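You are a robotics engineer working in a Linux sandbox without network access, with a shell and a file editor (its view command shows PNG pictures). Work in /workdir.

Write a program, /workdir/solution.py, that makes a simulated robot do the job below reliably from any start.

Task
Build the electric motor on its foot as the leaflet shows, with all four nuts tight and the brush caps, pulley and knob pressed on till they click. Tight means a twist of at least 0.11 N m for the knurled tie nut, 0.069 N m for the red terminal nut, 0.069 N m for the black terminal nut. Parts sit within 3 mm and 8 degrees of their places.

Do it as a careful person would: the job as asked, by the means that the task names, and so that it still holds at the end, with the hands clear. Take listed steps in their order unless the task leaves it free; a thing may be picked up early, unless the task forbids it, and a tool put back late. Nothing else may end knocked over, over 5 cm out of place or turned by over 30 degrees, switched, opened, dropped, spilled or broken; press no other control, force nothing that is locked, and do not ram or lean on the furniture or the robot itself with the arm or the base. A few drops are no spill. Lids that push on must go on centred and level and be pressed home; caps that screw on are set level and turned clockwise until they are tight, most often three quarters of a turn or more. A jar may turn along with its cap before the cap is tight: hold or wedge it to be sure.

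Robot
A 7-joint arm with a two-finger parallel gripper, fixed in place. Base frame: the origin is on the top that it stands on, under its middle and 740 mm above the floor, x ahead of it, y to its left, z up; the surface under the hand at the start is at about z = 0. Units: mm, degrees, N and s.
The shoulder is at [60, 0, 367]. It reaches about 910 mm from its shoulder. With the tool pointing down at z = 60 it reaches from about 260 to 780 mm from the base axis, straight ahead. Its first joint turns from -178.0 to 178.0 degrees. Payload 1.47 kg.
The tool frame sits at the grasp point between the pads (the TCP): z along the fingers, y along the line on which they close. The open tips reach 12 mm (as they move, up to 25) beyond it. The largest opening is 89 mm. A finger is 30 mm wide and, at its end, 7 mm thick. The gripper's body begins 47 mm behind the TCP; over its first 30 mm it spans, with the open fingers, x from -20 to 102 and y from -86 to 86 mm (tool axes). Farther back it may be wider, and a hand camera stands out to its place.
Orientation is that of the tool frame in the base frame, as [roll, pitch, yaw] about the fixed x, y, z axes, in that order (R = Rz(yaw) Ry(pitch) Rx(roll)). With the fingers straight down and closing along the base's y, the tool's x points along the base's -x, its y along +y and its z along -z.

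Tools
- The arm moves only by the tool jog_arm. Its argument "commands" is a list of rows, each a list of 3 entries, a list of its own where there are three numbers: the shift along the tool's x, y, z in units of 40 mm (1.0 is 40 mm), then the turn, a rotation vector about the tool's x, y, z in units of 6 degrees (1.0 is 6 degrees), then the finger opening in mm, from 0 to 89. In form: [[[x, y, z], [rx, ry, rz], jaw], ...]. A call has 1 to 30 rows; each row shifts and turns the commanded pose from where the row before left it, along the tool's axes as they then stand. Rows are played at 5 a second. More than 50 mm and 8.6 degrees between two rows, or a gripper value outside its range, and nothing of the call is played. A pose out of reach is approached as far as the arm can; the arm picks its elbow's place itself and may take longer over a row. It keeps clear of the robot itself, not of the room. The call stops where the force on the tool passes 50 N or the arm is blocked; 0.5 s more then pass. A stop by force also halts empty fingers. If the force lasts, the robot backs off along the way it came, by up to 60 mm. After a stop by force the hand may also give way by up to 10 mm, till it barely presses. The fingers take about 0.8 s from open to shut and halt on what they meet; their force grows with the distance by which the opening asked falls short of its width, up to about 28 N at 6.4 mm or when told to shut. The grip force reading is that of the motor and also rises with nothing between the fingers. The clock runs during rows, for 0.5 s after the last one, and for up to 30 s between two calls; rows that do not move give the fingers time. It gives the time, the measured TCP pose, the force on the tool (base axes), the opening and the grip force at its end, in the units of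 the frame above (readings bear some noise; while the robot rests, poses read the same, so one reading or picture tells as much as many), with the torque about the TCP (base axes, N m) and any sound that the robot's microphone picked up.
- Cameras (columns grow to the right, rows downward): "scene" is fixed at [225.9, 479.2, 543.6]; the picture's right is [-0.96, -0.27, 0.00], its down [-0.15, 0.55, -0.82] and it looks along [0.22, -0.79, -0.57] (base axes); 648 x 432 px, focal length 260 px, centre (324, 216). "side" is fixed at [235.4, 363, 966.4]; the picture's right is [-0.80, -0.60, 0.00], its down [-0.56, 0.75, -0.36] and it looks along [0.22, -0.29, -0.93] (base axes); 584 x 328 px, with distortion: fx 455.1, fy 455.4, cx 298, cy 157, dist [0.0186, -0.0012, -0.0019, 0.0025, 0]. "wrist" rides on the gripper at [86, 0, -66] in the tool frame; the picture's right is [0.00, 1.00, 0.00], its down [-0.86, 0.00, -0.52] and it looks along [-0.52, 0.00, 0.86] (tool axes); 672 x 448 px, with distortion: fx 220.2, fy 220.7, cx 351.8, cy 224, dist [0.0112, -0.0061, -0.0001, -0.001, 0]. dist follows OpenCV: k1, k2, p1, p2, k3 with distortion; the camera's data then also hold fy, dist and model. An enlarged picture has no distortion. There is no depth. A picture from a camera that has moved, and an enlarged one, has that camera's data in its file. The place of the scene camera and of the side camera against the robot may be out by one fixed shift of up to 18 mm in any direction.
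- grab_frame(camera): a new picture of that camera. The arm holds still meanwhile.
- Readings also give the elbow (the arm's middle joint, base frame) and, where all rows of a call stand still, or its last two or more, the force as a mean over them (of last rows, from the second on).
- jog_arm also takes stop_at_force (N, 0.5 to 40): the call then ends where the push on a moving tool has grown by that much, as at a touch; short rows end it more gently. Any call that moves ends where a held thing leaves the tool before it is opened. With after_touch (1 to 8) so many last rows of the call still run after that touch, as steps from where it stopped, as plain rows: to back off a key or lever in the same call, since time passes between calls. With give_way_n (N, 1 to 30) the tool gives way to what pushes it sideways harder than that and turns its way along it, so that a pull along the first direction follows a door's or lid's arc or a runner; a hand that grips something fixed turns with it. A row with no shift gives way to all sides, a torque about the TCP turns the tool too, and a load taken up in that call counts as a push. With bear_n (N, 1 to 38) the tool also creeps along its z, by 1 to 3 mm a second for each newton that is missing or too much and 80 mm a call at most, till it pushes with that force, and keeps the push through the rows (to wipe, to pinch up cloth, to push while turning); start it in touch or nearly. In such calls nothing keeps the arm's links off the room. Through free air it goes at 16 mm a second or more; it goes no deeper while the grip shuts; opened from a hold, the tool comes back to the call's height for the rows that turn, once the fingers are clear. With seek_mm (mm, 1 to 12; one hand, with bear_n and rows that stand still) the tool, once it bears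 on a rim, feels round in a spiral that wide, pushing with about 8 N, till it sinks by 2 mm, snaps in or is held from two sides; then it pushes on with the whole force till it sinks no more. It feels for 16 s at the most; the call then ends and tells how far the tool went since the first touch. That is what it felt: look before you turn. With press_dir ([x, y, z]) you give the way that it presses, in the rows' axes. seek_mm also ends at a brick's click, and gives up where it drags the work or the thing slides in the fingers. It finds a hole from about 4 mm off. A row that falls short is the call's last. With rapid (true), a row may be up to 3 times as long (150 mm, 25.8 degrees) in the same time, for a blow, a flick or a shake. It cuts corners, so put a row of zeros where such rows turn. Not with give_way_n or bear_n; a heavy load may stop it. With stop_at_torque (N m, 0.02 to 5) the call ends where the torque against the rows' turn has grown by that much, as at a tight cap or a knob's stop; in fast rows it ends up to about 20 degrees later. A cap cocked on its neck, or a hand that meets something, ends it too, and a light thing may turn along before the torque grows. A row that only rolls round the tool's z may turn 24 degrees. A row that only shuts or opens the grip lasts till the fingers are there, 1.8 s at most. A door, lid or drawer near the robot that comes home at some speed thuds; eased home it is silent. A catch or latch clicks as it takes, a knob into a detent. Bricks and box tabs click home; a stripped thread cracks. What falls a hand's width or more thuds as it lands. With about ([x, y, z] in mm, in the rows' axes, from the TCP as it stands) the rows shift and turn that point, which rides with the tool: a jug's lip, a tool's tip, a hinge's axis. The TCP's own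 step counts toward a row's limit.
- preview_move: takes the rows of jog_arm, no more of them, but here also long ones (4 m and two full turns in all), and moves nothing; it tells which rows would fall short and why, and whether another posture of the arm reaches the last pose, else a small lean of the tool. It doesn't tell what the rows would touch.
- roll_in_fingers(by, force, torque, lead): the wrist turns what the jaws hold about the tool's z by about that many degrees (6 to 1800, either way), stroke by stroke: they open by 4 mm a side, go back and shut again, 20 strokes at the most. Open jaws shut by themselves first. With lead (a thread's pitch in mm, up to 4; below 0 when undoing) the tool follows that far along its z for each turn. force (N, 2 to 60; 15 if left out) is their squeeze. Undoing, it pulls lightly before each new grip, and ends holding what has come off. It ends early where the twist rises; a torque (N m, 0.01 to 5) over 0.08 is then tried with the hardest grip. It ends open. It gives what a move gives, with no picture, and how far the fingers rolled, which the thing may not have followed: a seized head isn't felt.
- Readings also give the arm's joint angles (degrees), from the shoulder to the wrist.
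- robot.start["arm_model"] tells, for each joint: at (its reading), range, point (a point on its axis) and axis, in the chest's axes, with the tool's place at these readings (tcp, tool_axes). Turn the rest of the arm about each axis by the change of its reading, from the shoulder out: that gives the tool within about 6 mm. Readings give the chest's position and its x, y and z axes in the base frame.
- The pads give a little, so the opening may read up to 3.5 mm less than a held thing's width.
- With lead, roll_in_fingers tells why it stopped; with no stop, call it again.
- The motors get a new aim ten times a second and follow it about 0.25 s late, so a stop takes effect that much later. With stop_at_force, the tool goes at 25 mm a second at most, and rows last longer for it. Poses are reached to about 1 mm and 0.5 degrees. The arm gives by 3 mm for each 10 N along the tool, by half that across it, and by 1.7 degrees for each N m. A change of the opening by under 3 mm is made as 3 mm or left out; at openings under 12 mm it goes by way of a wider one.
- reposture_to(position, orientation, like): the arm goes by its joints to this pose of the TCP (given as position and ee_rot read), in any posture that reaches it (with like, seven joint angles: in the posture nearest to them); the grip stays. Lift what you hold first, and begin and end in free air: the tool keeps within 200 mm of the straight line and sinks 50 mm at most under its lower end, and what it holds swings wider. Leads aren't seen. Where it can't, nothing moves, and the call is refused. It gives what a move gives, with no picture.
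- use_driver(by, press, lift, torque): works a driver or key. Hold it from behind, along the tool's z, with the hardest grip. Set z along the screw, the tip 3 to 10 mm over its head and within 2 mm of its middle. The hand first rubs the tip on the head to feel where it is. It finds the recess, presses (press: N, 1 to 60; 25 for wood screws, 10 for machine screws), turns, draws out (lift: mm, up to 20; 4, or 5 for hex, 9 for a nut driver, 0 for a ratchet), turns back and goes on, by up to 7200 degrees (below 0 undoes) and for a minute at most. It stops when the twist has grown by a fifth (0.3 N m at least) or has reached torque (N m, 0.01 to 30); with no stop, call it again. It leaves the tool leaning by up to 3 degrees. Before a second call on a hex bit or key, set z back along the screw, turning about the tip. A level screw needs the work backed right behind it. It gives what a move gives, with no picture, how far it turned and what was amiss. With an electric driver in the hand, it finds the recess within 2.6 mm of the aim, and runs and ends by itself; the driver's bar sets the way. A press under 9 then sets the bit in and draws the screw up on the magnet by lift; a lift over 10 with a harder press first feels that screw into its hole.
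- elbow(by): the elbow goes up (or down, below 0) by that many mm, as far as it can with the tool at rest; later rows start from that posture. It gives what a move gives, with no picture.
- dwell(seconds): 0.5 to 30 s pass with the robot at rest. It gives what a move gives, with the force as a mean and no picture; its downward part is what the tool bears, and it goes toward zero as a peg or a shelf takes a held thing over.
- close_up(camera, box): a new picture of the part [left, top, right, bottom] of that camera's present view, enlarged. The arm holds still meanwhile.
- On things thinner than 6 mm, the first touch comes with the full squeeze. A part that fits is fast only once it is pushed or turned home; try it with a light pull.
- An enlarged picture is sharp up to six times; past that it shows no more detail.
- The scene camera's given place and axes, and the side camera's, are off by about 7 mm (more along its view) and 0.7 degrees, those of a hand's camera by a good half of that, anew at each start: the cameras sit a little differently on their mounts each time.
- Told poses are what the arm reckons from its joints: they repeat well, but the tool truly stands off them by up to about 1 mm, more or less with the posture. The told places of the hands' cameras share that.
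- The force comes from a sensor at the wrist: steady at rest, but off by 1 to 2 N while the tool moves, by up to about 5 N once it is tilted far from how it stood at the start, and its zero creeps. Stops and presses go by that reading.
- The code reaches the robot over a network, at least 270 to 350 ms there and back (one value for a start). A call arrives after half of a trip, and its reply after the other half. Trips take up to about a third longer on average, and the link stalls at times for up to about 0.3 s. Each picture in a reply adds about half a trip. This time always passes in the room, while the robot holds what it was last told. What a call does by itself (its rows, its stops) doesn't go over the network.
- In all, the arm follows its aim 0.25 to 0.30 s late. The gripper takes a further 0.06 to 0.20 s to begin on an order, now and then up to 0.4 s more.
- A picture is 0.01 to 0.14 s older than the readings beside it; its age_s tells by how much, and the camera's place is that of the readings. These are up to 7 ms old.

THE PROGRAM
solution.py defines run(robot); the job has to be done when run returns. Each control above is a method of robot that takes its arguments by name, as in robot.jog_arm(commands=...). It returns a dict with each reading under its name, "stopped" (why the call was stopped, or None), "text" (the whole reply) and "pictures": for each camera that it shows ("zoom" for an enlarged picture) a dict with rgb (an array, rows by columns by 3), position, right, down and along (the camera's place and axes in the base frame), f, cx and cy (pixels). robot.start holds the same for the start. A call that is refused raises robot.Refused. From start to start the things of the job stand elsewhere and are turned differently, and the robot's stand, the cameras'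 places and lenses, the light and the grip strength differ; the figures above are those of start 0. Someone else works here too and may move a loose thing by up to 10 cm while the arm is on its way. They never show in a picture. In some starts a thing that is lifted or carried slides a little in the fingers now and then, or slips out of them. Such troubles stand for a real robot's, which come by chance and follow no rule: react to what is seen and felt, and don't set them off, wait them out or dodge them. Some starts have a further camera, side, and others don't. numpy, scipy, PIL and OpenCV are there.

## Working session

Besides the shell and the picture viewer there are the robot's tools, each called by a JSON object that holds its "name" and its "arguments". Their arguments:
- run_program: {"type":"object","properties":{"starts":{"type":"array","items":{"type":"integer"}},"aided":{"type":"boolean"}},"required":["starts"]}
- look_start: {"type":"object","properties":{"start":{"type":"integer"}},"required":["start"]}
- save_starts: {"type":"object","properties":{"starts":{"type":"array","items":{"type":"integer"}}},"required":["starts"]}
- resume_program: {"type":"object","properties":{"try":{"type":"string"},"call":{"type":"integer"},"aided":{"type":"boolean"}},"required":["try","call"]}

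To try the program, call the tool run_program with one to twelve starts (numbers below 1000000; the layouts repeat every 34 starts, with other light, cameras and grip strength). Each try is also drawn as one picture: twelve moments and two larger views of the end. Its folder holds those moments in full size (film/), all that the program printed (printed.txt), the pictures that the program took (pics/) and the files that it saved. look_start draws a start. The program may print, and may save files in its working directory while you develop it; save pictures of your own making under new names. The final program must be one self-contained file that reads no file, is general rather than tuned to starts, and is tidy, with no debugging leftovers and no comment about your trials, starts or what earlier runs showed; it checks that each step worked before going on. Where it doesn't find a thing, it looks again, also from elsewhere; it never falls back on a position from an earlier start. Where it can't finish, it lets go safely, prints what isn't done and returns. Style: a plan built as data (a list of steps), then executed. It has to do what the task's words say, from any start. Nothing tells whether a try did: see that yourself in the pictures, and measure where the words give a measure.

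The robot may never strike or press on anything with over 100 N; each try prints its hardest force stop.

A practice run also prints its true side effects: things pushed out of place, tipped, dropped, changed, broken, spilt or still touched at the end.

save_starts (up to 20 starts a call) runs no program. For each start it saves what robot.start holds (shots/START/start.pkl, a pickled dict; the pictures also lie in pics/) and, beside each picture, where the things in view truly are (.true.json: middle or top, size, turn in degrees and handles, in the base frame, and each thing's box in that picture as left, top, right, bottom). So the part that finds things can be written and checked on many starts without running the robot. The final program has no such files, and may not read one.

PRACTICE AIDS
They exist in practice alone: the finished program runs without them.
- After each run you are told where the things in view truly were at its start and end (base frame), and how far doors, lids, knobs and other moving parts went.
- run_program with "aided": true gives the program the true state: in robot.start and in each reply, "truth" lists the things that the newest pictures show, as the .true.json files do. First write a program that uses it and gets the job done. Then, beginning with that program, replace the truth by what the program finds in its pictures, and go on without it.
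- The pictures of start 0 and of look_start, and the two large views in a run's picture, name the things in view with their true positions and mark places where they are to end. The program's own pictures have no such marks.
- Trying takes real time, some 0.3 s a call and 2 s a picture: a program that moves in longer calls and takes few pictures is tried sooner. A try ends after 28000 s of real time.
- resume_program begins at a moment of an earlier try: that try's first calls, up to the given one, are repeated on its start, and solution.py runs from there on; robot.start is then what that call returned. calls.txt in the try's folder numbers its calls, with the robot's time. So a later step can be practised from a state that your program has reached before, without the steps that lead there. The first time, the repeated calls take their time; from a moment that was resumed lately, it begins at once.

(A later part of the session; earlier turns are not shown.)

```bash
cd /workdir && sed -n 520,1080p solution.py
```

```text
                           * normals).sum(1) / 0.01 for i in free]
                width = max(reach * scale / 3, 0.6)
                rows.append(np.stack(slopes, 1) / width)
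                gaps.append(offsets / width)
                strengths.append(strength)
        seen = sum(map(len, gaps))
        if seen < 12:
            return Fit(now, 0.0, seen)
        rows, gaps, strength = np.vstack(rows), np.hstack(gaps), np.hstack(strengths)
        trust, move = np.clip(strength / (3 * FAINT), 0, 1) ** 2, np.zeros(len(free))
        for _ in range(8):
            weight = 0.25 * trust / (1 + (gaps - rows @ move) ** 2) ** 1.5
            move = np.linalg.solve(rows.T @ (rows * weight[:, None]) + np.diag(freedom[free] ** -2.0),
                                   rows.T @ (weight * gaps) - change[free] / freedom[free] ** 2)
        change[free] += move
        support = float(np.mean((np.abs(gaps - rows @ move) < 1.6) * np.clip(strength / FAINT - 0.7, 0, 1)))
    return Fit(nudged(pose, change), support, seen)


# ---------------------------------------------------------------- the arm

WIDEST = 89.0
TWIST_LIMIT = 160.0


class Trouble(Exception):
    """A step did not work out as planned."""


def tip_reach(gap):
    """How far the finger tips reach beyond the TCP at this opening."""
    return np.sqrt(55.0 ** 2 - (gap / 2 - 9) ** 2) - 30.0


def hand_boxes(gap, narrowest=None):
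    """The hand as boxes [low corner, high corner] in the tool frame, over a range of openings."""
    narrowest = gap if narrowest is None else narrowest
    inner, outer = narrowest / 2, gap / 2
    tip, short = max(tip_reach(gap), tip_reach(narrowest)), min(tip_reach(gap), tip_reach(narrowest))
    finger = [(16, 0, 7, 11, 0), (16, 0, 15, 43, 10.5), (15, 2, 20, 53, 42), (15, 2, 36, 76, 51), (8, 30, 55, 100, 60)]
    boxes = []
    for x, near, far, back, front in finger:
        boxes.append([(-x, inner + near, short - back), (x, outer + far, tip - front)])
        boxes.append([(-x, -outer - far, short - back), (x, -inner - near, tip - front)])
    return np.array(boxes + [[(-28, -53, -90), (28, 53, -47)], [(-39, -53, -160), (39, 53, -90)],
                             [(-63, -19, -130), (-30, 19, -88)], [(74, -18, -110), (116, 18, -70)],
                             [(30, -8, -140), (90, 8, -92)], [(-46, -46, -300), (46, 46, -160)]], float)


def hand_solids(gap):
    return [Solid(slab(*(high - low)[:2]), low[2], high[2], (low + high)[:2] / 2) for low, high in hand_boxes(gap)[:11]]


@lru_cache(maxsize=None)
def hand_points(gap, narrowest):
    """Points on those faces of the hand that can meet something under it."""
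    points = []
    for low, high in hand_boxes(gap, narrowest):
        step = 2.0 if high[2] > -20 else 3.8 if high[2] > -130 else 9.0
        x, y, z = [spread(a, b, step) for a, b in zip(low, high)]
        points += [lattice(x, y, z[-1:]).reshape(-1, 3), lattice(x[[0, -1]], y, z[::2]).reshape(-1, 3)]
    return np.vstack(points)


def swing_of(tool):
    """The rotation vector, level, that leans a tool pointing straight down into this one."""
    axis = np.cross(-UP, tool.R[:, 2])
    return unit(axis) * np.degrees(np.arctan2(np.linalg.norm(axis), -tool.R[2, 2]))


def heading_of(tool):
    return bearing((turn(-swing_of(tool)) @ tool.R)[:, 0])


def postures_between(first, last):
    return first + spread(0, 1, 2.5 / max(np.abs(last - first)[:-1].max(), 25))[:, None] * (last - first)


class Linkage:
    """What the arm's joints can do."""

    def __init__(self, start):
        model, chest = start['arm_model'], Pose(start['chest position'], np.transpose(start['chest axes']))
        self.at, self.limits = np.array(model['at']), np.array(model['range'])
        self.points, self.axes = chest(model['point']), np.array(model['axis']) @ chest.R.T
        self.tool = chest * Pose(model['tcp'], np.transpose(model['tool_axes']))
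        self.shoulder, elbow, wrist = self.points[[1, 3, 5]]
        self.longest = np.linalg.norm(elbow - self.shoulder) + np.linalg.norm(wrist - elbow)
        self.hand_length = (self.tool.p - wrist) @ self.axes[6]
        self.wrist_offset = np.linalg.norm(np.cross(self.tool.p - wrist, self.axes[6]))

    def place(self, joints):
        """The tool's pose and the joints' points and axes in this posture."""
        carry, points, axes = Pose(), [], []
        for point, axis, change in zip(self.points, self.axes, joints - self.at):
            points.append(carry(point))
            axes.append(carry.R @ axis)
            swung = turn(axis * change)
            carry = carry * Pose(point - swung @ point, swung)
        return carry * self.tool, np.array(points), np.array(axes)

    def posture(self, tool, near=None):
        """The joint angles for a pose, near those given or with elbow and wrist rolled least; else None."""
        plain = vec(self.bearing_of(self.wrist_of(tool)), 20, 0, 110, 0, 50, -self.twist_of(tool))
        first = plain if near is None else near
        joints, stiffness = first, np.array([0, 0, 60.0, 0, 30.0, 0, 0])
        for _ in range(40):
            now, points, axes = self.place(joints)
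            miss = vec(tool.p - now.p, 200 * np.radians(turn_of(tool.R @ now.R.T)))
            slopes = np.hstack([np.cross(axes, now.p - points), 200 * axes])
            step = np.degrees(np.linalg.solve(slopes @ slopes.T + np.diag(stiffness + 40),
                                              slopes @ miss - stiffness * np.radians(joints - first)))
            joints = joints + step / max(1, np.abs(step).max() / 25)
            if np.abs(step).max() < 0.3:
                break
        within = (joints > self.limits[:, 0] + 4).all() and (joints < self.limits[:, 1] - 4).all()
        return joints if np.linalg.norm(miss) < 4 and (within or near is not None) else None

    def forearm(self, joints):
        """Points around the forearm's sides and underside."""
        elbow, wrist = self.place(joints)[1][[3, 5]]
        line = wrist + np.linspace(0, 1, 12)[:, None] * (elbow - wrist)
        return (line[:, None] + np.vstack([with_z(ring(50, 8), -20), [0, 0, -55]])).reshape(-1, 3)

    def bearing_of(self, point):
        return bearing(point - self.shoulder)

    def twist_of(self, tool):
        """The camera's side against the way out from the shoulder; the last joint can't pass 180 degrees."""
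        return wrap(heading_of(tool) - self.bearing_of(tool.p))

    def wrist_of(self, tool):
        out, along = spin(self.bearing_of(tool.p))[:, 0], tool.R[:, 2]
        return tool.p - self.hand_length * along - self.wrist_offset * unit(out - (out @ along) * along)

    def slack(self, tool):
        """By how much the arm could still stretch at this pose, and fold without the elbow swinging far back."""
        span = self.wrist_of(tool) - self.shoulder
        nearest = 125 + 0.6 * np.clip(span[2] + 50, 0, 260)
        return self.longest - 6 - np.linalg.norm(span), span @ spin(self.bearing_of(tool.p))[:, 0] - nearest

    def within_reach(self, tool):
        """The nearest pose, in or out from the shoulder, that the arm reaches with ease."""
        out = spin(self.bearing_of(tool.p))[:, 0]
        for _ in range(150):
            stretch, fold = self.slack(tool)
            if stretch > 4 and fold > 0:
                break
            tool = tool.shifted(out * (3 if fold <= 0 else -3))
        return tool


class Arm:
    """Moves the hand through poses of the base frame and keeps the latest readings."""

    def __init__(self, robot):
        self.robot, self.linkage, self.sounds = robot, Linkage(robot.start), []
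        self.read(robot.start)
        self.aim, self.jaw = self.tool, min(self.gap, WIDEST)

    def read(self, reply):
        self.tool = Pose(reply['position'], Rotation.from_euler('xyz', reply['ee_rot'], degrees=True).as_matrix())
        self.gap, self.joints, self.stopped = reply['finger_gap'], np.array(reply['joint angles']), reply['stopped']
        self.force = np.array(reply.get('mean force', reply['contact_force']), float)
        self.sounds += [line for line in reply['text'].splitlines() if line.startswith('heard')]

    def rows(self, path, step):
        """Rows of jog_arm through a path of poses, finger openings (numbers) and pauses (None)."""
        rows, here = [], self.aim
        for item in path:
            if not isinstance(item, Pose):
                self.jaw = self.jaw if item is None else float(np.clip(item, 0, WIDEST))
                rows.append([[0, 0, 0], [0, 0, 0], self.jaw])
                continue
            start, (shift, angle) = here, here.apart(item)
            count = int(max(1, np.ceil(shift / step), np.ceil(angle / 8.3)))
            for i in range(count):
                there = start.towards(item, (i + 1) / count)
                change = here.inverse() * there
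                rows.append([(change.p / 40).tolist(), (turn_of(change.R) / 6).tolist(), self.jaw])
                here = there
        return rows, here

    def play(self, *path, step=40.0, bound=False, **options):
        """Goes along the path. Returns whether the arm got to its end unstopped.

        In free air the measured pose corrects the reckoning of the commanded one; not so where the hand is bound.
        """
        rows, goal = self.rows(path, step)
        for i in range(0, len(rows), 30):
            self.read(self.robot.jog_arm(commands=rows[i:i + 30], **options))
            if self.stopped:
                break
        shift, angle = goal.apart(self.tool)
        arrived = not self.stopped and shift < 6 and angle < 3
        self.aim = goal.towards(self.tool, 0 if options or bound else 0.25) if arrived else self.tool
        return arrived

    def go(self, *path, **manner):
        """Goes along a path on which nothing is to be met."""
        if not self.play(*path, **manner):
            raise Trouble('the arm was held up on its way')

    def bear(self, force, rows, *path, **options):
        """Presses straight down with this force, however the hand leans: for so many rows, then along the path."""
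        self.play(*[None] * rows, *path, bear_n=force, press_dir=(-self.tool.R[2]).tolist(), **options)
        self.aim = self.tool

    def back_off(self, height):
        """Goes straight up out of a touch."""
        self.play(self.aim.raised(height), None, step=6)
        self.aim = self.tool

    def settle(self, goal, within=0.45):
        """Brings the measured pose close to the goal; the joints stick a little, so each try starts from above."""
        for _ in range(3):
            miss = goal.p - self.tool.p
            if np.linalg.norm(miss[:2]) < within and abs(miss[2]) < 0.8 and goal.apart(self.tool)[1] < 0.45:
                break
            aim = Pose(self.aim.p + 0.7 * miss, turn(0.7 * turn_of(goal.R @ self.tool.R.T)) @ self.aim.R)
            self.play(aim.raised(3), aim, None)

    def swing(self, goal):
        """Goes by the joints to the goal, through air that is known to be free, and takes the upright posture."""
        like = self.linkage.posture(goal)
        if like is None:
            raise Trouble('a pose is out of reach')
        angles = Rotation.from_matrix(goal.R).as_euler('xyz', degrees=True).tolist()
        try:
            self.read(self.robot.reposture_to(position=goal.p.tolist(), orientation=angles, like=like.tolist()))
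            self.aim = self.tool
        except self.robot.Refused:
            self.go(*[self.linkage.place(joints)[0] for joints in postures_between(self.joints, like)[1:-1]], goal)
        if self.stopped:
            raise Trouble('the arm was held up on its way')


# ---------------------------------------------------------------- the cameras

class Eye:
    """Takes pictures and knows how the hand's camera sits."""

    def __init__(self, robot, arm):
        self.robot, self.arm, self.mount = robot, arm, Pose()
        self.wide = {name: View(picture) for name, picture in robot.start['pictures'].items()}
        self.seat = arm.tool.inverse() * self.wide['wrist'].told

    def camera_at(self, tool):
        return tool * self.seat * self.mount

    def view_of(self, picture, camera):
        if camera != 'wrist':
            return View(picture)
        return View(picture, self.mount, [(self.arm.tool, hand_solids(self.arm.gap))])

    def frame(self, camera='wrist'):
        return self.view_of(self.robot.grab_frame(camera=camera)['pictures'][camera], camera)

    def enlarged(self, middle, zoom, camera='wrist'):
        size = self.wide[camera].size
        half = size / zoom / 2
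        middle = np.clip(middle, half, size - half)
        reply = self.robot.close_up(camera=camera, box=vec(middle - half, middle + half).round(2).tolist())
        return self.view_of(reply['pictures']['zoom'], camera)

    def look_at(self, point, span, camera='wrist'):
        """A close-up that shows at least this many millimetres around the point, top to bottom."""
        wide = self.wide[camera]
        pose = self.camera_at(self.arm.tool) if camera == 'wrist' else wide.camera
        zoom = np.clip(wide.size[1] * pose.inside(point)[2] / (wide.focal[0] * span), 1.05, 6)
        return self.enlarged(wide.project(point, pose) + 0.5, zoom, camera)

    def stance(self, point, height, heading, lean=0.0, back=40.0):
        """A pose for looking at a point: the camera's side at this heading, the TCP that far back from the point."""
        axes = pointing_down(heading) @ turn([0, lean, 0])
        return self.arm.linkage.within_reach(Pose(point - axes @ [back, 0, height], axes))


# ---------------------------------------------------------------- the foot and the hand camera's mount

def opponent(rgb):
    """Lightness, red against green and yellow against blue, each free of the light's strength."""
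    tone = np.log(rgb.astype(np.float32) + 24)
    return np.stack([tone.mean(-1), tone[..., 0] - tone[..., 1], tone[..., 1] - tone[..., 2]], -1)


def foot_colours(xy):
    """The foot from above, as opponent colours against the bench."""
    patches = [(FOOT[0], (0, 0.3, 0.5)), (FOOT[1], (-0.5, 0.08, 0.03)), (FOOT[3], (0.1, 0.2, 0.8)),
               (FOOT[4], (0, 0.9, 0.1)), (FOOT[6], (-0.2, 0.5, 0.25))]
    colours = np.zeros(xy.shape[:-1] + (3,), np.float32)
    for solid, colour in patches:
        colours[solid.beyond(xy) < 0] = colour
    return colours


def guess_feet(view, count=3):
    """The places on the bench that look most like the foot, with their likeness."""
    cell, weights = 3.0, np.float32([0.35, 1.0, 0.7])
    grid = lattice(np.arange(-300, 951, cell), np.arange(-900, 901, cell))
    points = with_z(grid, PLATE_TOP + 2)
    pixels = view.project(points)
    inside = view.holds(pixels) & (view.camera.inside(points)[..., 2] > 50)
    plan = opponent(view.sample(pixels)) * weights
    plan[~inside] = np.median(plan[inside], 0)
    plan += np.random.default_rng(0).normal(0, 0.02, plan.shape).astype(np.float32)
    patch = lattice(*[np.arange(-96, 97, cell)] * 2)
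    best, best_yaw = -1.0, 0.0
    for yaw in range(0, 360, 8):
        template = cv2.GaussianBlur(foot_colours(patch @ spin(yaw)[:2, :2]) * weights, (0, 0), 1.0)
        likeness = cv2.matchTemplate(plan, template, cv2.TM_CCOEFF_NORMED)
        best_yaw, best = np.where(likeness > best, yaw, best_yaw), np.maximum(best, likeness)
    peaks = np.argwhere(best == ndimage.maximum_filter(best, 21))
    peaks = sorted(map(tuple, peaks), key=lambda peak: -best[peak])[:count]
    half = len(patch) // 2
    return [(float(best[i, j]), flat(*grid[i + half, j + half], 0, best_yaw[i, j])) for i, j in peaks]


def lay_on_holes(view, foot):
    """The pose near this one that has the bearing on a brass spot and the holes on wood-coloured ones."""
    cell, half = 0.5, 90
    near = lattice(*[np.arange(-36.0, 37)] * 2)
    rgb = cv2.GaussianBlur(view.sample(view.project(foot(with_z(near, 22)))).astype(np.float32), (0, 0), 5)
    foot = foot * flat(*near.reshape(-1, 2)[(rgb[..., 1] - rgb[..., 2]).argmax()])
    patch = with_z(lattice(*[np.arange(-half, half, cell)] * 2), FOOT_HOLES[0, 2])
    wood = opponent(view.sample(view.project(foot(patch))))[..., 1:].sum(-1)
    spots = np.clip(cv2.GaussianBlur(wood, (0, 0), 1.3 / cell) - cv2.GaussianBlur(wood, (0, 0), 3.5 / cell), -0.1, 0.1)
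    shifts = lattice(*[np.arange(-5, 5.1, 0.5)] * 2).reshape(-1, 2)
    best = (-np.inf, foot)
    for yaw in np.arange(-9, 9.1):
        for scale in np.arange(0.92, 1.09, 0.02):
            holes = scale * FOOT_HOLES[:, :2] @ spin(yaw)[:2, :2].T
            index = np.clip(np.round((shifts[:, None] + holes + half) / cell).astype(int), 0, len(spots) - 1)
            score = spots[index[..., 0], index[..., 1]].mean(1)
            if score.max() > best[0]:
                best = (score.max(), foot * flat(*shifts[score.argmax()], 0, yaw))
    return best[1]


def find_holes(view, foot, screens=()):
    """The foot's holes that the picture shows near their expected places: their points and pixels."""
    patch = with_z(lattice(*[np.arange(-5.5, 5.6, 0.25)] * 2), 0)
    radius = np.linalg.norm(patch, axis=-1)
    centres = foot(FOOT_HOLES)
    clear = ~hidden(centres, view.eye, [(foot, FOOT[3:])] + view.screens + list(screens), 2.0)
    for _ in range(2):
        pixels = view.project(centres[:, None, None] + patch)
        rgb = view.sample(pixels).astype(float)
        wood = rgb[..., 0] - rgb[..., 2]
        ground = np.median(wood[:, radius > 4], 1)[:, None, None]
        peak = np.percentile(wood[:, radius < 4], 93, 1)[:, None, None]
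        share = (wood - ground) / np.maximum(peak - ground, 1)
        spot = np.clip(2 * share - 0.5, 0, 1) * (radius < 4.5)
        area = spot.sum((1, 2))
        centres = centres + (spot[..., None] * patch).sum((1, 2)) / np.maximum(area, 1)[:, None]
    good = (clear & view.holds(pixels).all((1, 2)) & ((peak - ground).ravel() > 9) & (np.abs(area / 16 - 12.5) < 5)
            & (np.percentile(share[:, radius > 4], 97, 1) < 0.4))
    return FOOT_HOLES[good], view.project(centres[good])


def fit_foot(views, foot, mount):
    """Fits the foot's place and the camera's mount to the holes. Also gives how many holes agree in each view."""
    state = vec(mount.p, turn_of(mount.R), foot.p[:2], foot.yaw)
    usual = np.array([5, 5, 10, 0.5, 0.5, 0.5])

    def poses(x):
        return flat(x[6], x[7], 0, x[8]), Pose(x[:3], turn(x[3:6]))

    def misses(x, sightings):
        place, seat = poses(x)
        return [(view.project(place(points), view.told * seat) - pixels) / view.scale(place.p)
                for view, (points, pixels) in zip(views, sightings)]

    for rough in (True, False):
        foot, mount = poses(state)
        for view in views:
            view.camera = view.told * mount
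        sightings = [find_holes(view, lay_on_holes(view, foot) if rough else foot) for view in views]
        state = least_squares(lambda x: vec(np.vstack(misses(x, sightings)).ravel(), 0.6 * x[:6] / usual),
                              state, loss='soft_l1', f_scale=0.4).x
    return *poses(state), [int((np.linalg.norm(miss, axis=1) < 0.9).sum()) for miss in misses(state, sightings)]


# ---------------------------------------------------------------- room for the hand

SKY, LEAFLET_TOP, WALL = 330.0, 275.0, 400
STAND = [Solid(slab(284, 354), 73, 102, (0, 45)), Solid(112, 0, 75),
         Solid(55, 100, 120, (-113, 172)), Solid(38, 100, 900, (-113, 172))]
ROBOT = STAND + [Solid(65, 100, 120, (60, 0)), Solid(55, 100, 300, (60, 0)), Solid(88, 290, 450, (60, 0))]


def disc(radius):
    span = np.arange(-np.floor(radius), radius + 0.01)
    return (np.linalg.norm(lattice(span, span), axis=-1) <= radius + 0.3).astype(np.uint8)


class Room:
    """How high things stand around the foot, millimetre by millimetre, and where the robot's stand is."""

    CORNER, SIZE, MARGINS = np.array([-640, -520]), (1280, 1040), (12, 6, 3, 1.5, 0)

    def __init__(self, foot, ground=LEAFLET_TOP, bodies=()):
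        """ground holds the heights of what has no model, bodies are (pose, solids) pairs."""
        self.foot = foot
        heights = np.zeros(self.SIZE, np.float32) + ground
        heights[:, WALL - self.CORNER[1]:] = 2000
        for pose, solids in bodies:
            place = foot.inverse() * pose
            for solid in solids:
                if place.lean < 5:
                    cover = self.cover(place(with_z(solid.corners, solid.high)))
                    np.maximum(heights, place.p[2] + solid.high, out=heights, where=cover)
                else:
                    points = place(solid.skin(0.7))
                    np.maximum.at(heights, self.cells(points), points[:, 2])
        self.levels = [cv2.dilate(heights, disc(margin)) for margin in self.MARGINS]

    @classmethod
    def cells(cls, points):
        return tuple(np.clip(np.round(points[:, :2] - cls.CORNER).astype(int), 0, np.array(cls.SIZE) - 1).T)

    @classmethod
    def cover(cls, outline):
        corners = ((outline[:, 1::-1] - cls.CORNER[::-1]) * 8).astype(np.int32)
        return cv2.fillPoly(np.zeros(cls.SIZE, np.uint8), [corners], 1, shift=3) > 0

    def around(self, points, headroom=0.4, fixed=ROBOT):
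        """The widest margin that is free around these points; below 0, how deep they reach into something."""
        near = points[(np.abs(points[:, :2] - [0, 45]) < [185, 205]).all(1)]
        to_stand = min(solid.distance(near).min() for solid in fixed) if len(near) else np.inf
        points = self.foot.inside(points)
        cells, lowest = self.cells(points), points[:, 2] - headroom
        for margin, level in zip(self.MARGINS, self.levels):
            depth = max((level[cells] - lowest).max(), margin - to_stand)
            if depth <= 0:
                return margin
        return -depth

    def free_spots(self, reach):
        """Points of the bare bench, each with the distance to the nearest thing, where that is over reach."""
        clear = cv2.distanceTransform(np.uint8(self.levels[-1] == 0), cv2.DIST_L2, 5)
        spots = with_z(lattice(spread(-400, 300, 20), spread(-260, 200, 20)).reshape(-1, 2), 0)
        spots, clear = self.foot(spots), clear[self.cells(spots)]
        clear = np.minimum(clear, STAND[0].beyond(spots[:, :2]) - 60)
        return spots[clear > reach], clear[clear > reach]

    def along(self, poses, body, headroom=0.4):
        return min([self.around(pose(body), headroom) for pose in poses], default=self.MARGINS[0])


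def way_up(linkage, room, pose, height, body):
    """Poses from this one up to the height: straight up where there is room, else drawing back along the fingers."""
    back, ways = pose.R[:2, 2] / min(pose.R[2, 2], -0.5), []
    rises = spread(0, max(height - pose.p[2], 0), 12)[1:]
    wanted = min(room.around(pose(body)), 3)
    for slant in (0, 1, 2):
        shifts = with_z(slant * back * np.clip(rises - 6, 0, 130)[:, None], rises)
        way = [linkage.within_reach(pose.shifted(shift)) for shift in shifts]
        ways.append((room.along(way, body), -slant, way))
        if ways[-1][0] >= wanted or np.linalg.norm(back) < 0.1:
            break
    return max(ways)[2]


def approachable(linkage, room, tool, body):
    """Whether the arm can come down to this pose."""
    low = linkage.posture(tool)
    if low is None or room.around(linkage.forearm(low), 0, STAND) < -4:
        return False
    way = way_up(linkage, room, tool, tool.p[2] + 120, body)
    above = linkage.posture(way[-1])
    return room.along(way, body) >= 0 and above is not None and room.around(linkage.forearm(above), 16, STAND) > -4


def plan_route(arm, room, goal, body):
    """Poses up from the hand and down to the goal, no higher than it takes to swing the body's points across."""
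    linkage, start, routes = arm.linkage, arm.aim, []
    lowest = max(start.p[2], goal.p[2])
    for height in spread(lowest, max(lowest, SKY + 40), 20):
        up = [start] + way_up(linkage, room, start, height, body)
        down = way_up(linkage, room, goal, height, body)[::-1] + [goal]
        first, last = linkage.posture(up[-1], arm.joints), linkage.posture(down[0])
        if first is None or last is None:
            continue
        postures = postures_between(first, last)
        margin = min(room.along([linkage.place(joints)[0] for joints in postures], body, 16),
                     *[room.around(linkage.forearm(joints), 16, STAND) for joints in postures])
        routes.append((margin, -height, up, down))
        if margin >= room.MARGINS[0]:
            break
    if not routes or max(routes)[0] < -8:
        raise Trouble('the way is blocked')
    return max(routes)[2:]


def travel(arm, room, goal, opening=None, load=None):
    """Brings the hand up, across and down to the goal: empty with this opening, or holding the load's points."""
    widths = np.round([arm.gap, arm.gap if opening is None else opening])
    body = hand_points(widths.max() + 1, widths.min())
    up, down = plan_route(arm, room, goal, body if load is None else np.vstack([body, load]))
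    arm.go(*up[2::2], up[-1], *([] if opening is None else [opening]))
    arm.swing(down[0])
    arm.go(*down[2::2], goal, None)


# ---------------------------------------------------------------- finding things in pictures

class Thing:
    """A part of the kit and where it is. An unsure one wants a closer look; shunned are the holds that failed on it."""

    def __init__(self, kind, pose, unsure=False):
        self.kind, self.pose, self.solids, self.unsure = kind, pose, SHAPES[kind], unsure
        self.grip, self.shunned = GRIPS.get(kind), []

    @property
    def body(self):
        return self.pose, self.solids

    @property
    def middle(self):
        return self.pose(skin_of(self.kind).mean(0))

    @property
    def round(self):
        """Whether it looks the same however it is turned on the bench."""
        return abs(self.pose.R[2, 2]) > 0.99 and all(solid.round for solid in self.solids)

    @property
    def upright(self):
        return self.pose.lean < 1

    def shadow(self):
        """Its outline on the bench."""
        return Solid(cv2.convexHull(np.float32(self.pose(skin_of(self.kind))[:, :2]))[:, 0], 0, 0)

    def repeats(self, other):
        return (self.kind == other.kind and np.linalg.norm(self.middle - other.middle) < 3
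                and abs(self.pose.R[:, 2] @ other.pose.R[:, 2]) > 0.95)

    def clashes(self, bodies, slack=2.2):
        """Whether it would reach deeper than slack into the bench or into one of these (pose, solids) pairs."""
        skin = self.pose(skin_of(self.kind))
        depths = [solid.depth(pose.inside(skin)) for pose, solids in bodies for solid in solids]
        return skin[:, 2].min() < -slack or np.mean(np.max(depths, 0, initial=0) > slack) > 0.03

    def overlaps(self, other):
        """Whether the two would take up the same room."""
        for one, two in ((self, other), (other, self)):
            points = two.pose.inside(0.75 * one.pose(skin_of(one.kind)) + 0.25 * one.middle)
            if np.mean(np.min([solid.distance(points) for solid in two.solids], 0) < 0.4) > 0.3:
                return True
        return False


@lru_cache(maxsize=None)
def skin_of(kind):
    step = max(solid.radius for solid in SHAPES[kind]) ** 0.5 * 0.8
    return np.vstack([solid.skin(step) for solid in SHAPES[kind]])


def resting(kind, tilt=(0, 0), level=0.0):
```

```bash
cd /workdir && sed -n 1080,1620p solution.py
```

```text
def resting(kind, tilt=(0, 0), level=0.0):
    """The pose of a thing tilted by this rotation vector with its lowest point on the level."""
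    axes = turn(vec(tilt[:2], 0))
    return Pose((level - (skin_of(kind) @ axes[2]).min()) * UP, axes)


def end_for_end(kind, pose, shift=0):
    """The pose in which a part takes up the same room with its ends changed over."""
    return pose * Pose((skin_of(kind)[:, 2].max() + shift) * UP, turn([0, 180, 0]))


class Mosaic:
    """A stretch of the bench from above, a cell to the millimetre, put together from several close-ups."""

    def __init__(self, foot, views, bench):
        self.foot, self.views, self.bench = foot, views, bench
        spans = np.vstack([self.footprint(view, 0) for view in views])
        self.corner = np.maximum(spans.min(0), Room.CORNER).astype(int)
        self.size = np.minimum(spans.max(0), Room.CORNER + Room.SIZE).astype(int) - self.corner
        self.sights = [self.sight(view) for view in views]

    @staticmethod
    def frame(view):
        return np.float32([[0, 0], [1, 0], [1, 1], [0, 1]] * (view.size - 1))

    def footprint(self, view, z):
        return self.foot.inside(view.on_level(self.frame(view), z))[:, :2]

    def laid_flat(self, view, image, z):
        """The cells that a picture covers at this height, and the image in them."""
        outline = self.footprint(view, z) - self.corner
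        low = np.clip(outline.min(0), 0, self.size - 8).astype(int)
        high = np.clip(outline.max(0), low + 8, self.size).astype(int)
        mapping = cv2.getPerspectiveTransform(self.frame(view), np.float32(outline - low)[:, ::-1].copy())
        return tuple(map(slice, low, high)), cv2.warpPerspective(image, mapping, (high - low)[::-1].tolist())

    @staticmethod
    def sight(view):
        """Which pixels look past the hand and the robot's stand."""
        pixels = lattice(*[spread(0, side - 1, 8) for side in view.size[::-1]])[..., ::-1]
        blocked = hidden(view.on_level(pixels.reshape(-1, 2), 1), view.eye, view.screens + [(Pose(), ROBOT)], 1.0)
        sight = cv2.resize(np.float32(~blocked.reshape(pixels.shape[:2])), view.size.tolist())
        return cv2.erode(sight, disc(5), borderValue=0)

    @lru_cache(maxsize=8)
    def field(self, z):
        """The field of the edges that lie at this height."""
        total, count = np.zeros(self.size, np.complex64), np.zeros(self.size, np.float32)
        for view, sight in zip(self.views, self.sights):
            cells, tone = self.laid_flat(view, view.tone(0.8), z)
            seen = self.laid_flat(view, sight, z)[1]
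            total[cells] += seen * edge_field(tone)
            count[cells] += seen
        return smoothed(total / np.maximum(count, 1), 0.9)

    def seeds(self, kind, rest, where, count):
        """The poses of a thing, resting so and within the mask where, whose outline from above is seen best."""
        solids, eye = SHAPES[kind], rest.inside(5000 * UP)
        reach = np.linalg.norm(rest(skin_of(kind))[:, :2], axis=1).max()
        edges = [edge for solid in solids for edge in solid.edges(eye, max(2, reach / 9))]
        points, ways = np.vstack([edge[0] for edge in edges]), np.vstack([edge[1] for edge in edges]) @ rest.R.T
        keep = ~hidden(points, eye, [(Pose(), solids)]) & (np.abs(ways[:, 2]) < 0.8)
        points, ways = rest(points[keep]), ways[keep]
        turning = not Thing(kind, rest).round
        stride = 2 if turning else 1
        cells = np.argwhere(where[::stride, ::stride]) * stride
        levels = 4 * np.round(points[:, 2] / 4 - 0.01)
        fields, row = {z: self.field(z) for z in set(levels)}, [self.size[1], 1]
        spots, best, best_yaw = cells @ row, -1.0, 0.0
        for yaw in np.arange(0, 360, min(180 / reach, 12) if turning else 360):
            score = 0
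            for z, point, way in zip(levels, points @ spin(yaw).T, unit(ways[:, :2]) @ spin(yaw)[:2, :2].T):
                edge = fields[z].take(spots + int(np.round(point[:2]) @ row), mode='clip')
                score = score + (edge * np.complex64(complex(way[1], way[0]) ** 2)).real
            best_yaw, best = np.where(score > best, yaw, best_yaw), np.maximum(best, score)
        found = []
        while len(found) < count and np.max(best, initial=0) > 0.04 * len(points):
            top = best.argmax()
            found.append((best[top], Thing(kind, self.foot * flat(*cells[top] + self.corner, 0, best_yaw[top]) * rest)))
            best = np.where(np.linalg.norm(cells - cells[top], axis=1) < 9, 0, best)
        return found

    def candidates(self, kind, rest, where):
        """Likely things of a kind that rest in this way, each with its likeness from 0 to 1."""
        seeds = self.seeds(kind, rest, where, 30)
        if kind == 'carbon brush':
            seeds += [(score, Thing(kind, end_for_end(kind, thing.pose))) for score, thing in seeds]
        seeds = [(thing, score, best_views(self.views, thing.middle)) for score, thing in seeds]
        seeds = [(score * looks(thing, views, self.bench), thing, views) for thing, score, views in seeds if views]
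        return [(self.rate(thing, views), thing) for _, thing, views in sorted(seeds, key=lambda seed: -seed[0])[:5]]

    def rate(self, thing, views):
        """Sets the thing where the pictures have it, and tells its likeness."""
        freedom = [2, 2, 0, 0, 0, 0 if thing.round else 4]
        fits = [fit_edges([view], thing.solids, thing.pose, freedom, (2.5, 1.5, 0.8)) for view in views]
        thing.pose = max(fits, key=lambda fit: fit.support).pose
        return np.mean([fit.support for fit in fits]) * looks(thing, views, self.bench)

    def bears_out(self, thing):
        """Whether the thing is still there, as far as these pictures can tell."""
        views = best_views(self.views, thing.middle)
        return not views or self.rate(Thing(thing.kind, thing.pose), views) > 0.2

    def find(self, wanted, known, doubted, within):
        """Things of the wanted kinds (a list, with repeats) within a mask, apart from known and doubted ones.

        It looks for things standing on the bench, then for fallen ones, then on top of other things.
        """
        wanted, found = list(wanted), []
        window = tuple(map(slice, self.corner - Room.CORNER, self.corner - Room.CORNER + self.size))
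        marked = within[window] & (cv2.dilate(np.uint8(np.abs(self.field(12)) > 0.15), disc(20)) > 0)
        pool, off_foot = [], ~(Room.cover(FOOT[0].corners) | Room.cover(FOOT[2].corners))[window]
        for rests, least, on_top in ((slice(1), 0.45, False), (slice(1, None), 0.45, False), (slice(None), 0.2, True)):
            bodies = [(self.foot, FOOT)] + [thing.body for thing in known + found]
            tops = np.round(Room(self.foot, 0, bodies).levels[3][window])
            levels = [z for z in np.unique(tops) if 0 < z < 70 and (tops == z).sum() > 250] if on_top else [0]
            for kind in sorted(set(wanted)):
                for level in levels:
                    where = marked & (tops == level if on_top else off_foot)
                    for tilt, rise in RESTS[kind][rests]:
                        pool += self.candidates(kind, resting(kind, tilt, level + rise), where)
            for likeness, thing in sorted(pool, key=lambda entry: -entry[0]):
                if (likeness > least and thing.kind in wanted and not any(map(thing.overlaps, known + found))
                        and not any(map(thing.repeats, doubted)) and not (on_top and thing.clashes(bodies, 5))):
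                    thing.unsure = likeness < 0.4 or on_top or not thing.upright
                    wanted.remove(thing.kind)
                    found.append(thing)
        return found

    def bare(self):
        """The cells of the room's map in which some picture shows plain bench."""
        bare = np.zeros(self.size, bool)
        for view, sight in zip(self.views, self.sights):
            tone = view.tone(1.5)
            steep = np.linalg.norm(np.dstack([cv2.Sobel(tone, -1, 1, 0), cv2.Sobel(tone, -1, 0, 1)]), axis=-1) / 8
            tint = opponent(np.exp(tone) - 24) - self.bench
            patches, _ = ndimage.label((steep < 0.03) & (np.abs(tint) < [0.8, 0.05, 0.05]).all(-1) & (sight > 0.5))
            large = np.bincount(patches.ravel()) > 0.03 * patches.size
            cells, plain = self.laid_flat(view, np.float32(large[patches] & (patches > 0)), 0)
            bare[cells] |= plain > 0.5
        before = self.corner - Room.CORNER
        return np.pad(bare, np.transpose([before, Room.SIZE - before - self.size]))

    def ground(self, things):
        """Safe heights for all that is neither bench nor one of the things: the leaflets and other kits."""
        known = Room(self.foot, 0, [(self.foot, FOOT)] + [thing.body for thing in things]).levels[0]
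        by_stand = cv2.dilate(np.uint8(Room.cover(self.foot.inside(with_z(STAND[0].corners, 0)))), disc(70)) > 0
        clutter = np.uint8(~self.bare() & ((known == 0) | (known > SKY)) & ~by_stand)
        clutter = cv2.morphologyEx(clutter, cv2.MORPH_OPEN, disc(5))
        depth = cv2.distanceTransform(clutter, cv2.DIST_L2, 5)
        far = clutter * (np.arange(Room.SIZE[1]) + Room.CORNER[1] > 130)
        far = cv2.morphologyEx(far, cv2.MORPH_OPEN, np.ones((50, 40), np.uint8))
        run = np.maximum.accumulate(cv2.dilate(far, np.ones((11, 5), np.uint8)), axis=1).cumsum(1)
        leaflets, others = np.minimum(1.8 * run, LEAFLET_TOP), clutter * np.minimum(20 + 2 * depth, 160)
        return np.float32(np.where(run > 0, leaflets, others))


def colours_at(view, points, screens=()):
    """The opponent colours of those of the points that are in plain sight."""
    pixels = view.project(points)
    pixels = pixels[view.holds(pixels) & ~hidden(points, view.eye, view.screens + list(screens))]
    return opponent(view.sample(pixels)) if len(pixels) else np.zeros((0, 3))


def bench_colour(foot, views):
    spots = lattice(spread(-300, 300, 15), spread(-200, 150, 15)).reshape(-1, 2)
    spots = foot(with_z(spots[FOOT[0].beyond(spots) > 15], 0))
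    return np.median(np.vstack([colours_at(view, spots) for view in views]), 0)


def paint_match(thing, views, bench):
    """From 0 to 1, how well the colour seen suits the thing's kind; glare in some of the pictures does little harm."""
    due = np.array(PAINTS[thing.kind])
    points = thing.pose(thing.solids[-1].skin(1.2) if thing.kind == 'carbon brush' else skin_of(thing.kind))
    play = np.array([0.45, 0.06, 0.06]) + [0, 0.3, 0.3] * np.abs(due)
    samples = [colours_at(view, points, [thing.body]) for view in views]
    matches = [np.exp(-0.5 * np.sum(((np.median(colours, 0) - bench - due) / play) ** 2))
               for colours in samples if len(colours) > 5]
    return (np.max(matches) + np.mean(matches)) / 2 * ends_match(thing, views) if matches else 0.0


def ends_match(thing, views, screens=()):
    """From 0 to 1, how clearly a brush's copper end stands out from its carbon; 1 for the other kinds."""
    if thing.kind != 'carbon brush':
        return 1.0
    ends = [thing.pose(solid.skin(1.2)) for solid in thing.solids]
    carbon, copper = [np.vstack([colours_at(view, end, [thing.body, *screens]) for view in views]) for end in ends]
    if min(len(carbon), len(copper)) < 6:
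        return 0.0
    lighter, redder, _ = np.median(copper, 0) - np.median(carbon, 0)
    return float(np.clip(min(lighter / 0.2, redder / 0.06), 0, 1))


def looks(thing, views, bench):
    """From 0 to 1, how much the pictures show a thing of this colour with plain bench around it."""
    around, way = thing.shadow().rim(3)
    around = with_z(around + 5 * way[:, ::-1] * [1, -1], 0)
    if thing.pose(skin_of(thing.kind))[:, 2].min() > 10:
        return 0.7 * paint_match(thing, views, bench)
    colours = np.vstack([colours_at(view, around, [thing.body]) for view in views])
    plain = (np.abs(colours - bench)[:, 1:] < 0.06).all(1).sum() / max(len(colours), 1)
    return paint_match(thing, views, bench) * min(0.3 + plain, 1)


def best_views(views, point, count=3):
    """The pictures that show a point nearest to their middle."""
    pixels = [view.project(point) for view in views]
    shown = [(np.abs(pixel / view.size - 0.5).max(), i) for i, (view, pixel) in enumerate(zip(views, pixels))
             if view.holds(pixel, 12) and not hidden(point[None], view.eye, view.screens + [(Pose(), ROBOT)])[0]]
    return [views[i] for _, i in sorted(shown)[:count]]


# ---------------------------------------------------------------- looking the bench over

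LOOKOUTS = [None, (450, 0), (300, 330), (300, -330)]


def spot_foot(arm, eye, lookout):
    """Roughly where the cameras show the foot, with the hand as at the start or high over a lookout; else None."""
    views = eye.wide
    if lookout:
        place = vec(lookout, SKY + 50)
        arm.play(arm.linkage.within_reach(arm.tool.at_height(place[2])))
        arm.swing(Pose(place, pointing_down(arm.linkage.bearing_of(place))))
        views = {name: eye.frame(name) for name in eye.wide}
    guesses = [(likeness, name, pose) for name, view in views.items() for likeness, pose in guess_feet(view)]
    for _, name, guess in sorted(guesses, key=lambda guess: -guess[0]):
        view = eye.look_at(guess([0, 0, PLATE_TOP]), 200, name)
        foot = lay_on_holes(view, guess)
        if len(find_holes(view, foot)[0]) >= 15:
            return foot
    return None


def circle_foot(arm, eye, foot):
    """Measures the foot and the hand camera's mount from several sides. Gives the foot's pose and the pictures."""
    arm.play(arm.linkage.within_reach(arm.tool.at_height(max(arm.tool.p[2], SKY + 50))))
    stances, views = [(SKY, 100, 0), (150, 100, 0), (170, 50, 20), (150, 0, 0), (170, -50, -20), (150, -100, 0)], []
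    for height, twist, lean in stances:
        top = foot([0, 0, PLATE_TOP])
        arm.swing(eye.stance(top, height, arm.linkage.bearing_of(top) + twist, lean, -20 if views else 0))
        views.append(eye.look_at(top, 170))
        if len(views) == 1:
            foot, eye.mount, _ = fit_foot(views, foot, eye.mount)
    foot, eye.mount, _ = fit_foot(views, foot, eye.mount)
    return foot, views


def overhead(linkage, room, point):
    """The pose nearest to high over a point of the bench that leaves the arm at ease."""
    shifts = lattice(*[np.arange(-320, 321, 40)] * 2).reshape(-1, 2)
    for shift in sorted(shifts, key=np.linalg.norm):
        spot = vec(point[:2] + shift, SKY)
        tool = Pose(spot, pointing_down(linkage.bearing_of(spot)))
        if min(linkage.slack(tool)) > 4 and room.around(tool(hand_points(WIDEST, WIDEST))) >= room.MARGINS[0]:
            return tool
    raise Trouble('a part of the bench is out of sight')


Finding = namedtuple('Finding', 'merit clarity pose')


class Bench:
    """What stands where, kept up to date by looking."""

    WHOLE = lattice(spread(-380, 300, 170), spread(-220, 200, 140))
    NEARBY = lattice([-70, 70], [-55, 55])
    KIT = [step.part for step in PLAN] + ['brush block', 'spare block']

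    def __init__(self, arm, eye):
        self.arm, self.eye, self.last_seen = arm, eye, None
        self.loose, self.built, self.doubted, self.taken = [], [], [], []
        tiles = self.measure_foot()
        for view in tiles:
            view.camera = view.told * eye.mount
        self.colour = bench_colour(self.foot, tiles)
        mosaic = Mosaic(self.foot, tiles, self.colour)
        self.range = Room.cover(np.add(slab(1040, 640), [-20, -40]))
        self.take_stock(mosaic)
        self.ground = mosaic.ground(self.loose)
        self.range &= self.ground <= (90 if self.missing() else 0)

    def measure_foot(self):
        """Settles where the foot is and how the hand's camera sits. Gives close-ups of the whole bench."""
        arm, eye = self.arm, self.eye
        for lookout in LOOKOUTS:
            eye.mount = Pose()
            rough = spot_foot(arm, eye, lookout)
            if rough:
                self.foot, views = circle_foot(arm, eye, rough)
                tiles = self.tiles(self.WHOLE, Room(self.foot))
                views += best_views(tiles, self.foot([0, 0, PLATE_TOP]), 6)
                self.foot, eye.mount, counts = fit_foot(views, self.foot, eye.mount)
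                if sum(count > 30 for count in counts) >= 5:
                    return tiles
        raise Trouble('the foot is not to be seen')

    def tiles(self, grid, room):
        """Close-ups from high above of the bench around these points of the foot's frame."""
        tiles, points = [], self.foot(with_z(np.vstack([row[::(-1) ** i] for i, row in enumerate(grid)]), 0))
        for point in points[STAND[0].beyond(points[:, :2]) > -50]:
            try:
                travel(self.arm, room, overhead(self.arm.linkage, Room(self.foot), point), WIDEST)
            except Trouble as trouble:
                print(f'A look is left out: {trouble}.')
                continue
            tiles.append(self.eye.look_at(point, 260))
        if not tiles:
            raise Trouble('the bench cannot be looked at')
        return tiles

    def missing(self):
        kinds = list(self.KIT)
        for thing in self.loose + self.built:
            if thing.kind in kinds:
                kinds.remove(thing.kind)
        return kinds

    def take_stock(self, mosaic):
        """Strikes off the things that the mosaic doesn't bear out and adds the missing ones that it shows."""
        for thing in [thing for thing in self.loose if not in_block(thing) and not mosaic.bears_out(thing)]:
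            self.take(thing)
        if 'brush block' in self.missing():
            self.loose = [thing for thing in self.loose if not in_block(thing)]
        others = [kind for kind in self.missing() if kind != 'carbon brush']
        found = mosaic.find(others, self.loose + self.built, self.doubted, self.range)
        self.loose += found + [Thing('carbon brush', block.pose * flat(x, 0, 4))
                               for block in found if block.kind == 'brush block' for x in BRUSH_HOLES]
        brushes = [kind for kind in self.missing() if kind == 'carbon brush']
        self.loose += mosaic.find(brushes, self.loose + self.built, self.doubted, self.range)

    def search(self, grid):
        known = list(self.loose)
        self.take_stock(Mosaic(self.foot, self.tiles(grid, self.room()), self.colour))
        for thing in self.loose:
            thing.unsure |= thing not in known

    def take(self, thing):
        """Notes that a thing is no longer where it stood."""
        self.loose.remove(thing)
        self.taken.append(Thing(thing.kind, thing.pose))

    def miss(self, point):
        """Notes where something went missing."""
        self.last_seen = self.foot.inside(point)[:2]

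    def doubt(self, thing):
        """Notes that a thing and its surroundings need another look."""
        thing.unsure = True
        self.miss(thing.pose.p)

    def locate(self, kind):
        """A loose thing of this kind. What has gone missing is looked for nearby, then all over the bench."""
        grids = [self.WHOLE, self.WHOLE + [60, -60]]
        for attempt in range(9):
            if attempt % 3 == 2 and grids:
                self.search(grids.pop(0))
            elif self.last_seen is not None:
                self.search(self.last_seen + self.NEARBY)
            self.last_seen = None
            while kind in self.missing() and grids:
                self.search(grids.pop(0))
            things = [thing for thing in self.loose if thing.kind == kind]
            if not things:
                break
            thing = min(things, key=lambda thing: (not thing.unsure, np.linalg.norm(thing.pose.p - self.foot.p)))
            if not thing.unsure or self.examine(thing):
                return thing
            self.take(thing)
            self.doubted.append(thing)
            self.miss(thing.pose.p)
        raise Trouble('it is not to be seen')

    def bodies(self, but=None):
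        rests = [(gone.pose.at_height(0), PLATE_REST) for gone in self.taken
                 if gone.kind == 'brush plate' and gone.upright and gone.pose.p[2] > 5]
        return [(self.foot, FOOT)] + rests + [thing.body for thing in self.loose + self.built if thing is not but]

    def room(self, but=None):
        return Room(self.foot, self.ground, self.bodies(but))

    def screens(self, thing):
        """The bodies that might hide a part of this thing."""
        return [(pose, solids) for pose, solids in self.bodies(thing) if np.linalg.norm(pose.p - thing.pose.p) < 170]

    def picture_of(self, thing, margin=22):
        return self.eye.look_at(thing.middle, 1.2 * np.ptp(skin_of(thing.kind), axis=0).max() + margin)

    def stance_for(self, room, point, twist):
        """The nearest pose with room for the hand from which the camera, on this side of it, sees a point."""
        linkage, body = self.arm.linkage, hand_points(40, 40)
        for height in range(55, 260, 20):
            for lean in (0, 25, -25, 45, -45, -60):
                axes = spin(linkage.bearing_of(point)) @ turn([0, -lean, 0]) @ pointing_down(twist)
                tool = Pose(point - height * axes[:, 2], axes)
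                if (min(linkage.slack(tool)) > 4 and room.around(tool(body), 10) >= 6
                        and not hidden(point[None], self.eye.camera_at(tool).p, [(Pose(), ROBOT)])[0]
                        and approachable(linkage, room, tool, body)):
                    return tool
        return None

    def pictures_around(self, thing):
        """Close-ups of a thing from up to three sides."""
        room, views = self.room(), []
        top = vec(thing.middle[:2], thing.pose(skin_of(thing.kind))[:, 2].max())
        for stance in filter(None, [self.stance_for(room, top, twist) for twist in (110, 0, -110)]):
            try:
                travel(self.arm, room, stance, 40)
            except Trouble as trouble:
                print(f'A look is left out: {trouble}.')
                continue
            views.append(self.picture_of(thing, 30))
        return views

    def fit(self, thing, views, freedom, reach):
        return fit_edges(views, thing.solids, thing.pose, freedom, steps_from(reach), self.screens(thing))

    def gauge(self, thing, view, lowest, highest):
        """How much higher than thought the thing is, within these bounds, and how clearly that is seen."""
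        rises, screens = spread(lowest, highest, 0.5), self.screens(thing)
        sights = [sharpness(view, thing.solids, thing.pose.raised(rise), screens) for rise in rises]
        clarity = [sharp @ telling / (telling.sum() + 3) for sharp, telling in sights]
        return rises[np.argmax(clarity)], max(clarity)

    def examine(self, thing):
        """Measures from several sides how a thing has come to rest. Returns whether it is there at all."""
        views, screens, kind, guess = self.pictures_around(thing), self.screens(thing), thing.kind, thing.pose
        if not views:
            return False
        guesses = [guess.shifted(vec(shift, 0)) for shift in [(0, 0), *ring(6, 6)]]
        best = likeliest(kind, views, screens, guesses)
        if best.clarity < 0.55:
            others = tumbles(thing, views) if thing.grip.closing is None else other_rests(thing)
            best = likeliest(kind, views, screens, [best.pose, *others], 4)
        if kind not in ALIKE_ENDS + ('armature',):
            turned = [end_for_end(kind, best.pose, shift) for shift in (0, -4, 4, -8)]
            other = likeliest(kind, views, screens, turned + [end_for_end(kind, pose) for pose in guesses])
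            best = likeliest(kind, views, screens, [best.pose, end_for_end(kind, other.pose)])
            best = other if other.merit > best.merit + 0.04 * abs(best.merit) else best
        elif best.pose.lean > 120:
            best = best._replace(pose=end_for_end(kind, best.pose))
        best = appraise(Thing(kind, squared_up(Thing(kind, best.pose))), views, screens)
        thing.unsure = best.clarity < 0.42
        thing.pose = guess if thing.unsure else best.pose
        return not thing.unsure


def appraise(thing, views, screens):
    """How well the pictures bear a thing out where it is."""
    sharp = np.hstack([sharpness(view, thing.solids, thing.pose, screens)[0] for view in views])
    sharp = sharp * ends_match(thing, views, screens)
    if thing.clashes(screens):
        return Finding(-1000, 0, thing.pose)
    return Finding((sharp - 0.35).sum(), sharp.sum() / (len(sharp) + 3), thing.pose)


def likeliest(kind, views, screens, guesses, reach=2.5):
    """The pose near any of the guesses that suits the pictures best, and how well."""
    def fitted(guess, reach):
        pose = fit_edges(views, SHAPES[kind], guess, [3, 3, 3, 8, 8, 8], steps_from(reach), screens).pose
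        return appraise(Thing(kind, pose), views, screens)

    best = max((fitted(guess, reach) for guess in guesses), key=lambda finding: finding.merit)
    for reach in (4, 2.5, 1.5):
        best = max(best, fitted(best.pose, reach), key=lambda finding: finding.merit)
    return best


def other_rests(thing):
    """The poses in which a thing might rest at about the same spot."""
    kind, skin, poses = thing.kind, skin_of(thing.kind), []
    for tilt, _ in RESTS[kind]:
        rest = resting(kind, tilt, thing.pose(skin)[:, 2].min())
        rest = rest.shifted(vec(-rest(skin.mean(0))[:2], 0))
        poses += [flat(*thing.middle[:2], 0, yaw) * rest for yaw in range(0, 360, 20)]
    return poses


def tumbles(thing, views, count=16):
    """Poses near a round thing's own, tilted any way, in which its outline is seen best."""
    middle, size = skin_of(thing.kind).mean(0), max(solid.radius for solid in thing.solids)
    shifts = lattice(*[np.linspace(-1, 1, 15)] * 3).reshape(-1, 3)
    shifts = shifts[np.linalg.norm(shifts, axis=1) <= 1] * (8 + 0.7 * size)
    scales = [view.scale(thing.middle) for view in views]
    fields = [smoothed(edge_field(cv2.resize(view.tone(0.3 * scale), None, fx=1 / scale, fy=1 / scale)), 1.2)
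              for view, scale in zip(views, scales)]
    found = []
    for axis in directions(int(120 + 20 * size)):
        axes = turn(np.degrees(np.arccos(axis[2])) * unit(np.cross(UP, axis)))
        pose, score = Pose(thing.middle - axes @ middle, axes), np.zeros(len(shifts))
        for view, scale, field in zip(views, scales, fields):
            points, normals = view.edges(thing.solids, pose, 1 + size / 5)
            cells = np.int32((view.project(pose(points) + shifts[:, None]) + 0.5) / scale)
            edges = field.take(cells @ [1, field.shape[1]], mode='clip')
            score += (edges @ np.complex64(normals @ [1j, 1]).conj() ** 2).real
        found.append((score.max(), pose.shifted(shifts[score.argmax()])))
    return [pose for _, pose in sorted(found, key=lambda entry: -entry[0])[:count]]


def in_block(thing):
    return thing.kind == 'carbon brush' and thing.pose.lean < 8 and abs(thing.pose.p[2] - 4) < 1.8


def squared_up(thing):
    """The thing's pose, set exactly upright, level or on the bench where it nearly is so."""
    pose, skin = thing.pose, skin_of(thing.kind)
    off = wrap(pose.lean, 90)
    if abs(off) < 150 / np.ptp(skin, axis=0).max() ** 1.2:
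        axes = turn(off * unit(np.cross(pose.R[:, 2], UP))) @ pose.R
        pose = Pose(thing.middle - axes @ skin.mean(0), axes)
    lowest = pose(skin)[:, 2].min()
    return pose.raised(-lowest) if abs(lowest) < 1.8 else pose


# ---------------------------------------------------------------- choosing grips

CRAMP = {12: 0, 6: 1, 3: 4, 1.5: 12, 0: 40}
OPEN_TO_TAKE, OPEN_TO_LEAVE = 14, 6


def hand_on(grip, heading, lean=0, aside=0):
    """The tool's pose in a part's frame. A leaning hand holds the part near the lower corner of its pads."""
    side, sine, cosine = 1 if lean >= 0 else -1, np.sin(np.radians(abs(lean))), np.cos(np.radians(lean))
    corner_height = max(grip.floor, grip.tips - 16 * sine)
    corner_past = min((grip.tips + 2.5 - corner_height) / max(sine, 1e-6), 16) * cosine
    axes = pointing_down(heading) @ turn([0, lean, 0])
    corner = (aside - side * corner_past) * spin(heading)[:, 0] + [grip.x, 0, corner_height]
    return Pose(corner - axes @ [-side * 16, 0, tip_reach(grip.width)], axes)


def hand_around(grip, opening):
    return hand_points(round(grip.width + opening), round(grip.width))


def touch_of(grip, hand):
    """The length along which the pads touch a part that the hand holds so."""
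    x, _, z = hand.inside(spread(*grip.span, 0.25)[:, None] * UP + [grip.x, 0, 0]).T
    return 0.25 * np.sum((np.abs(x) < 15) & (np.abs(z - tip_reach(grip.width) + 16) < 16))


def cleared(room, thing, hand):
```

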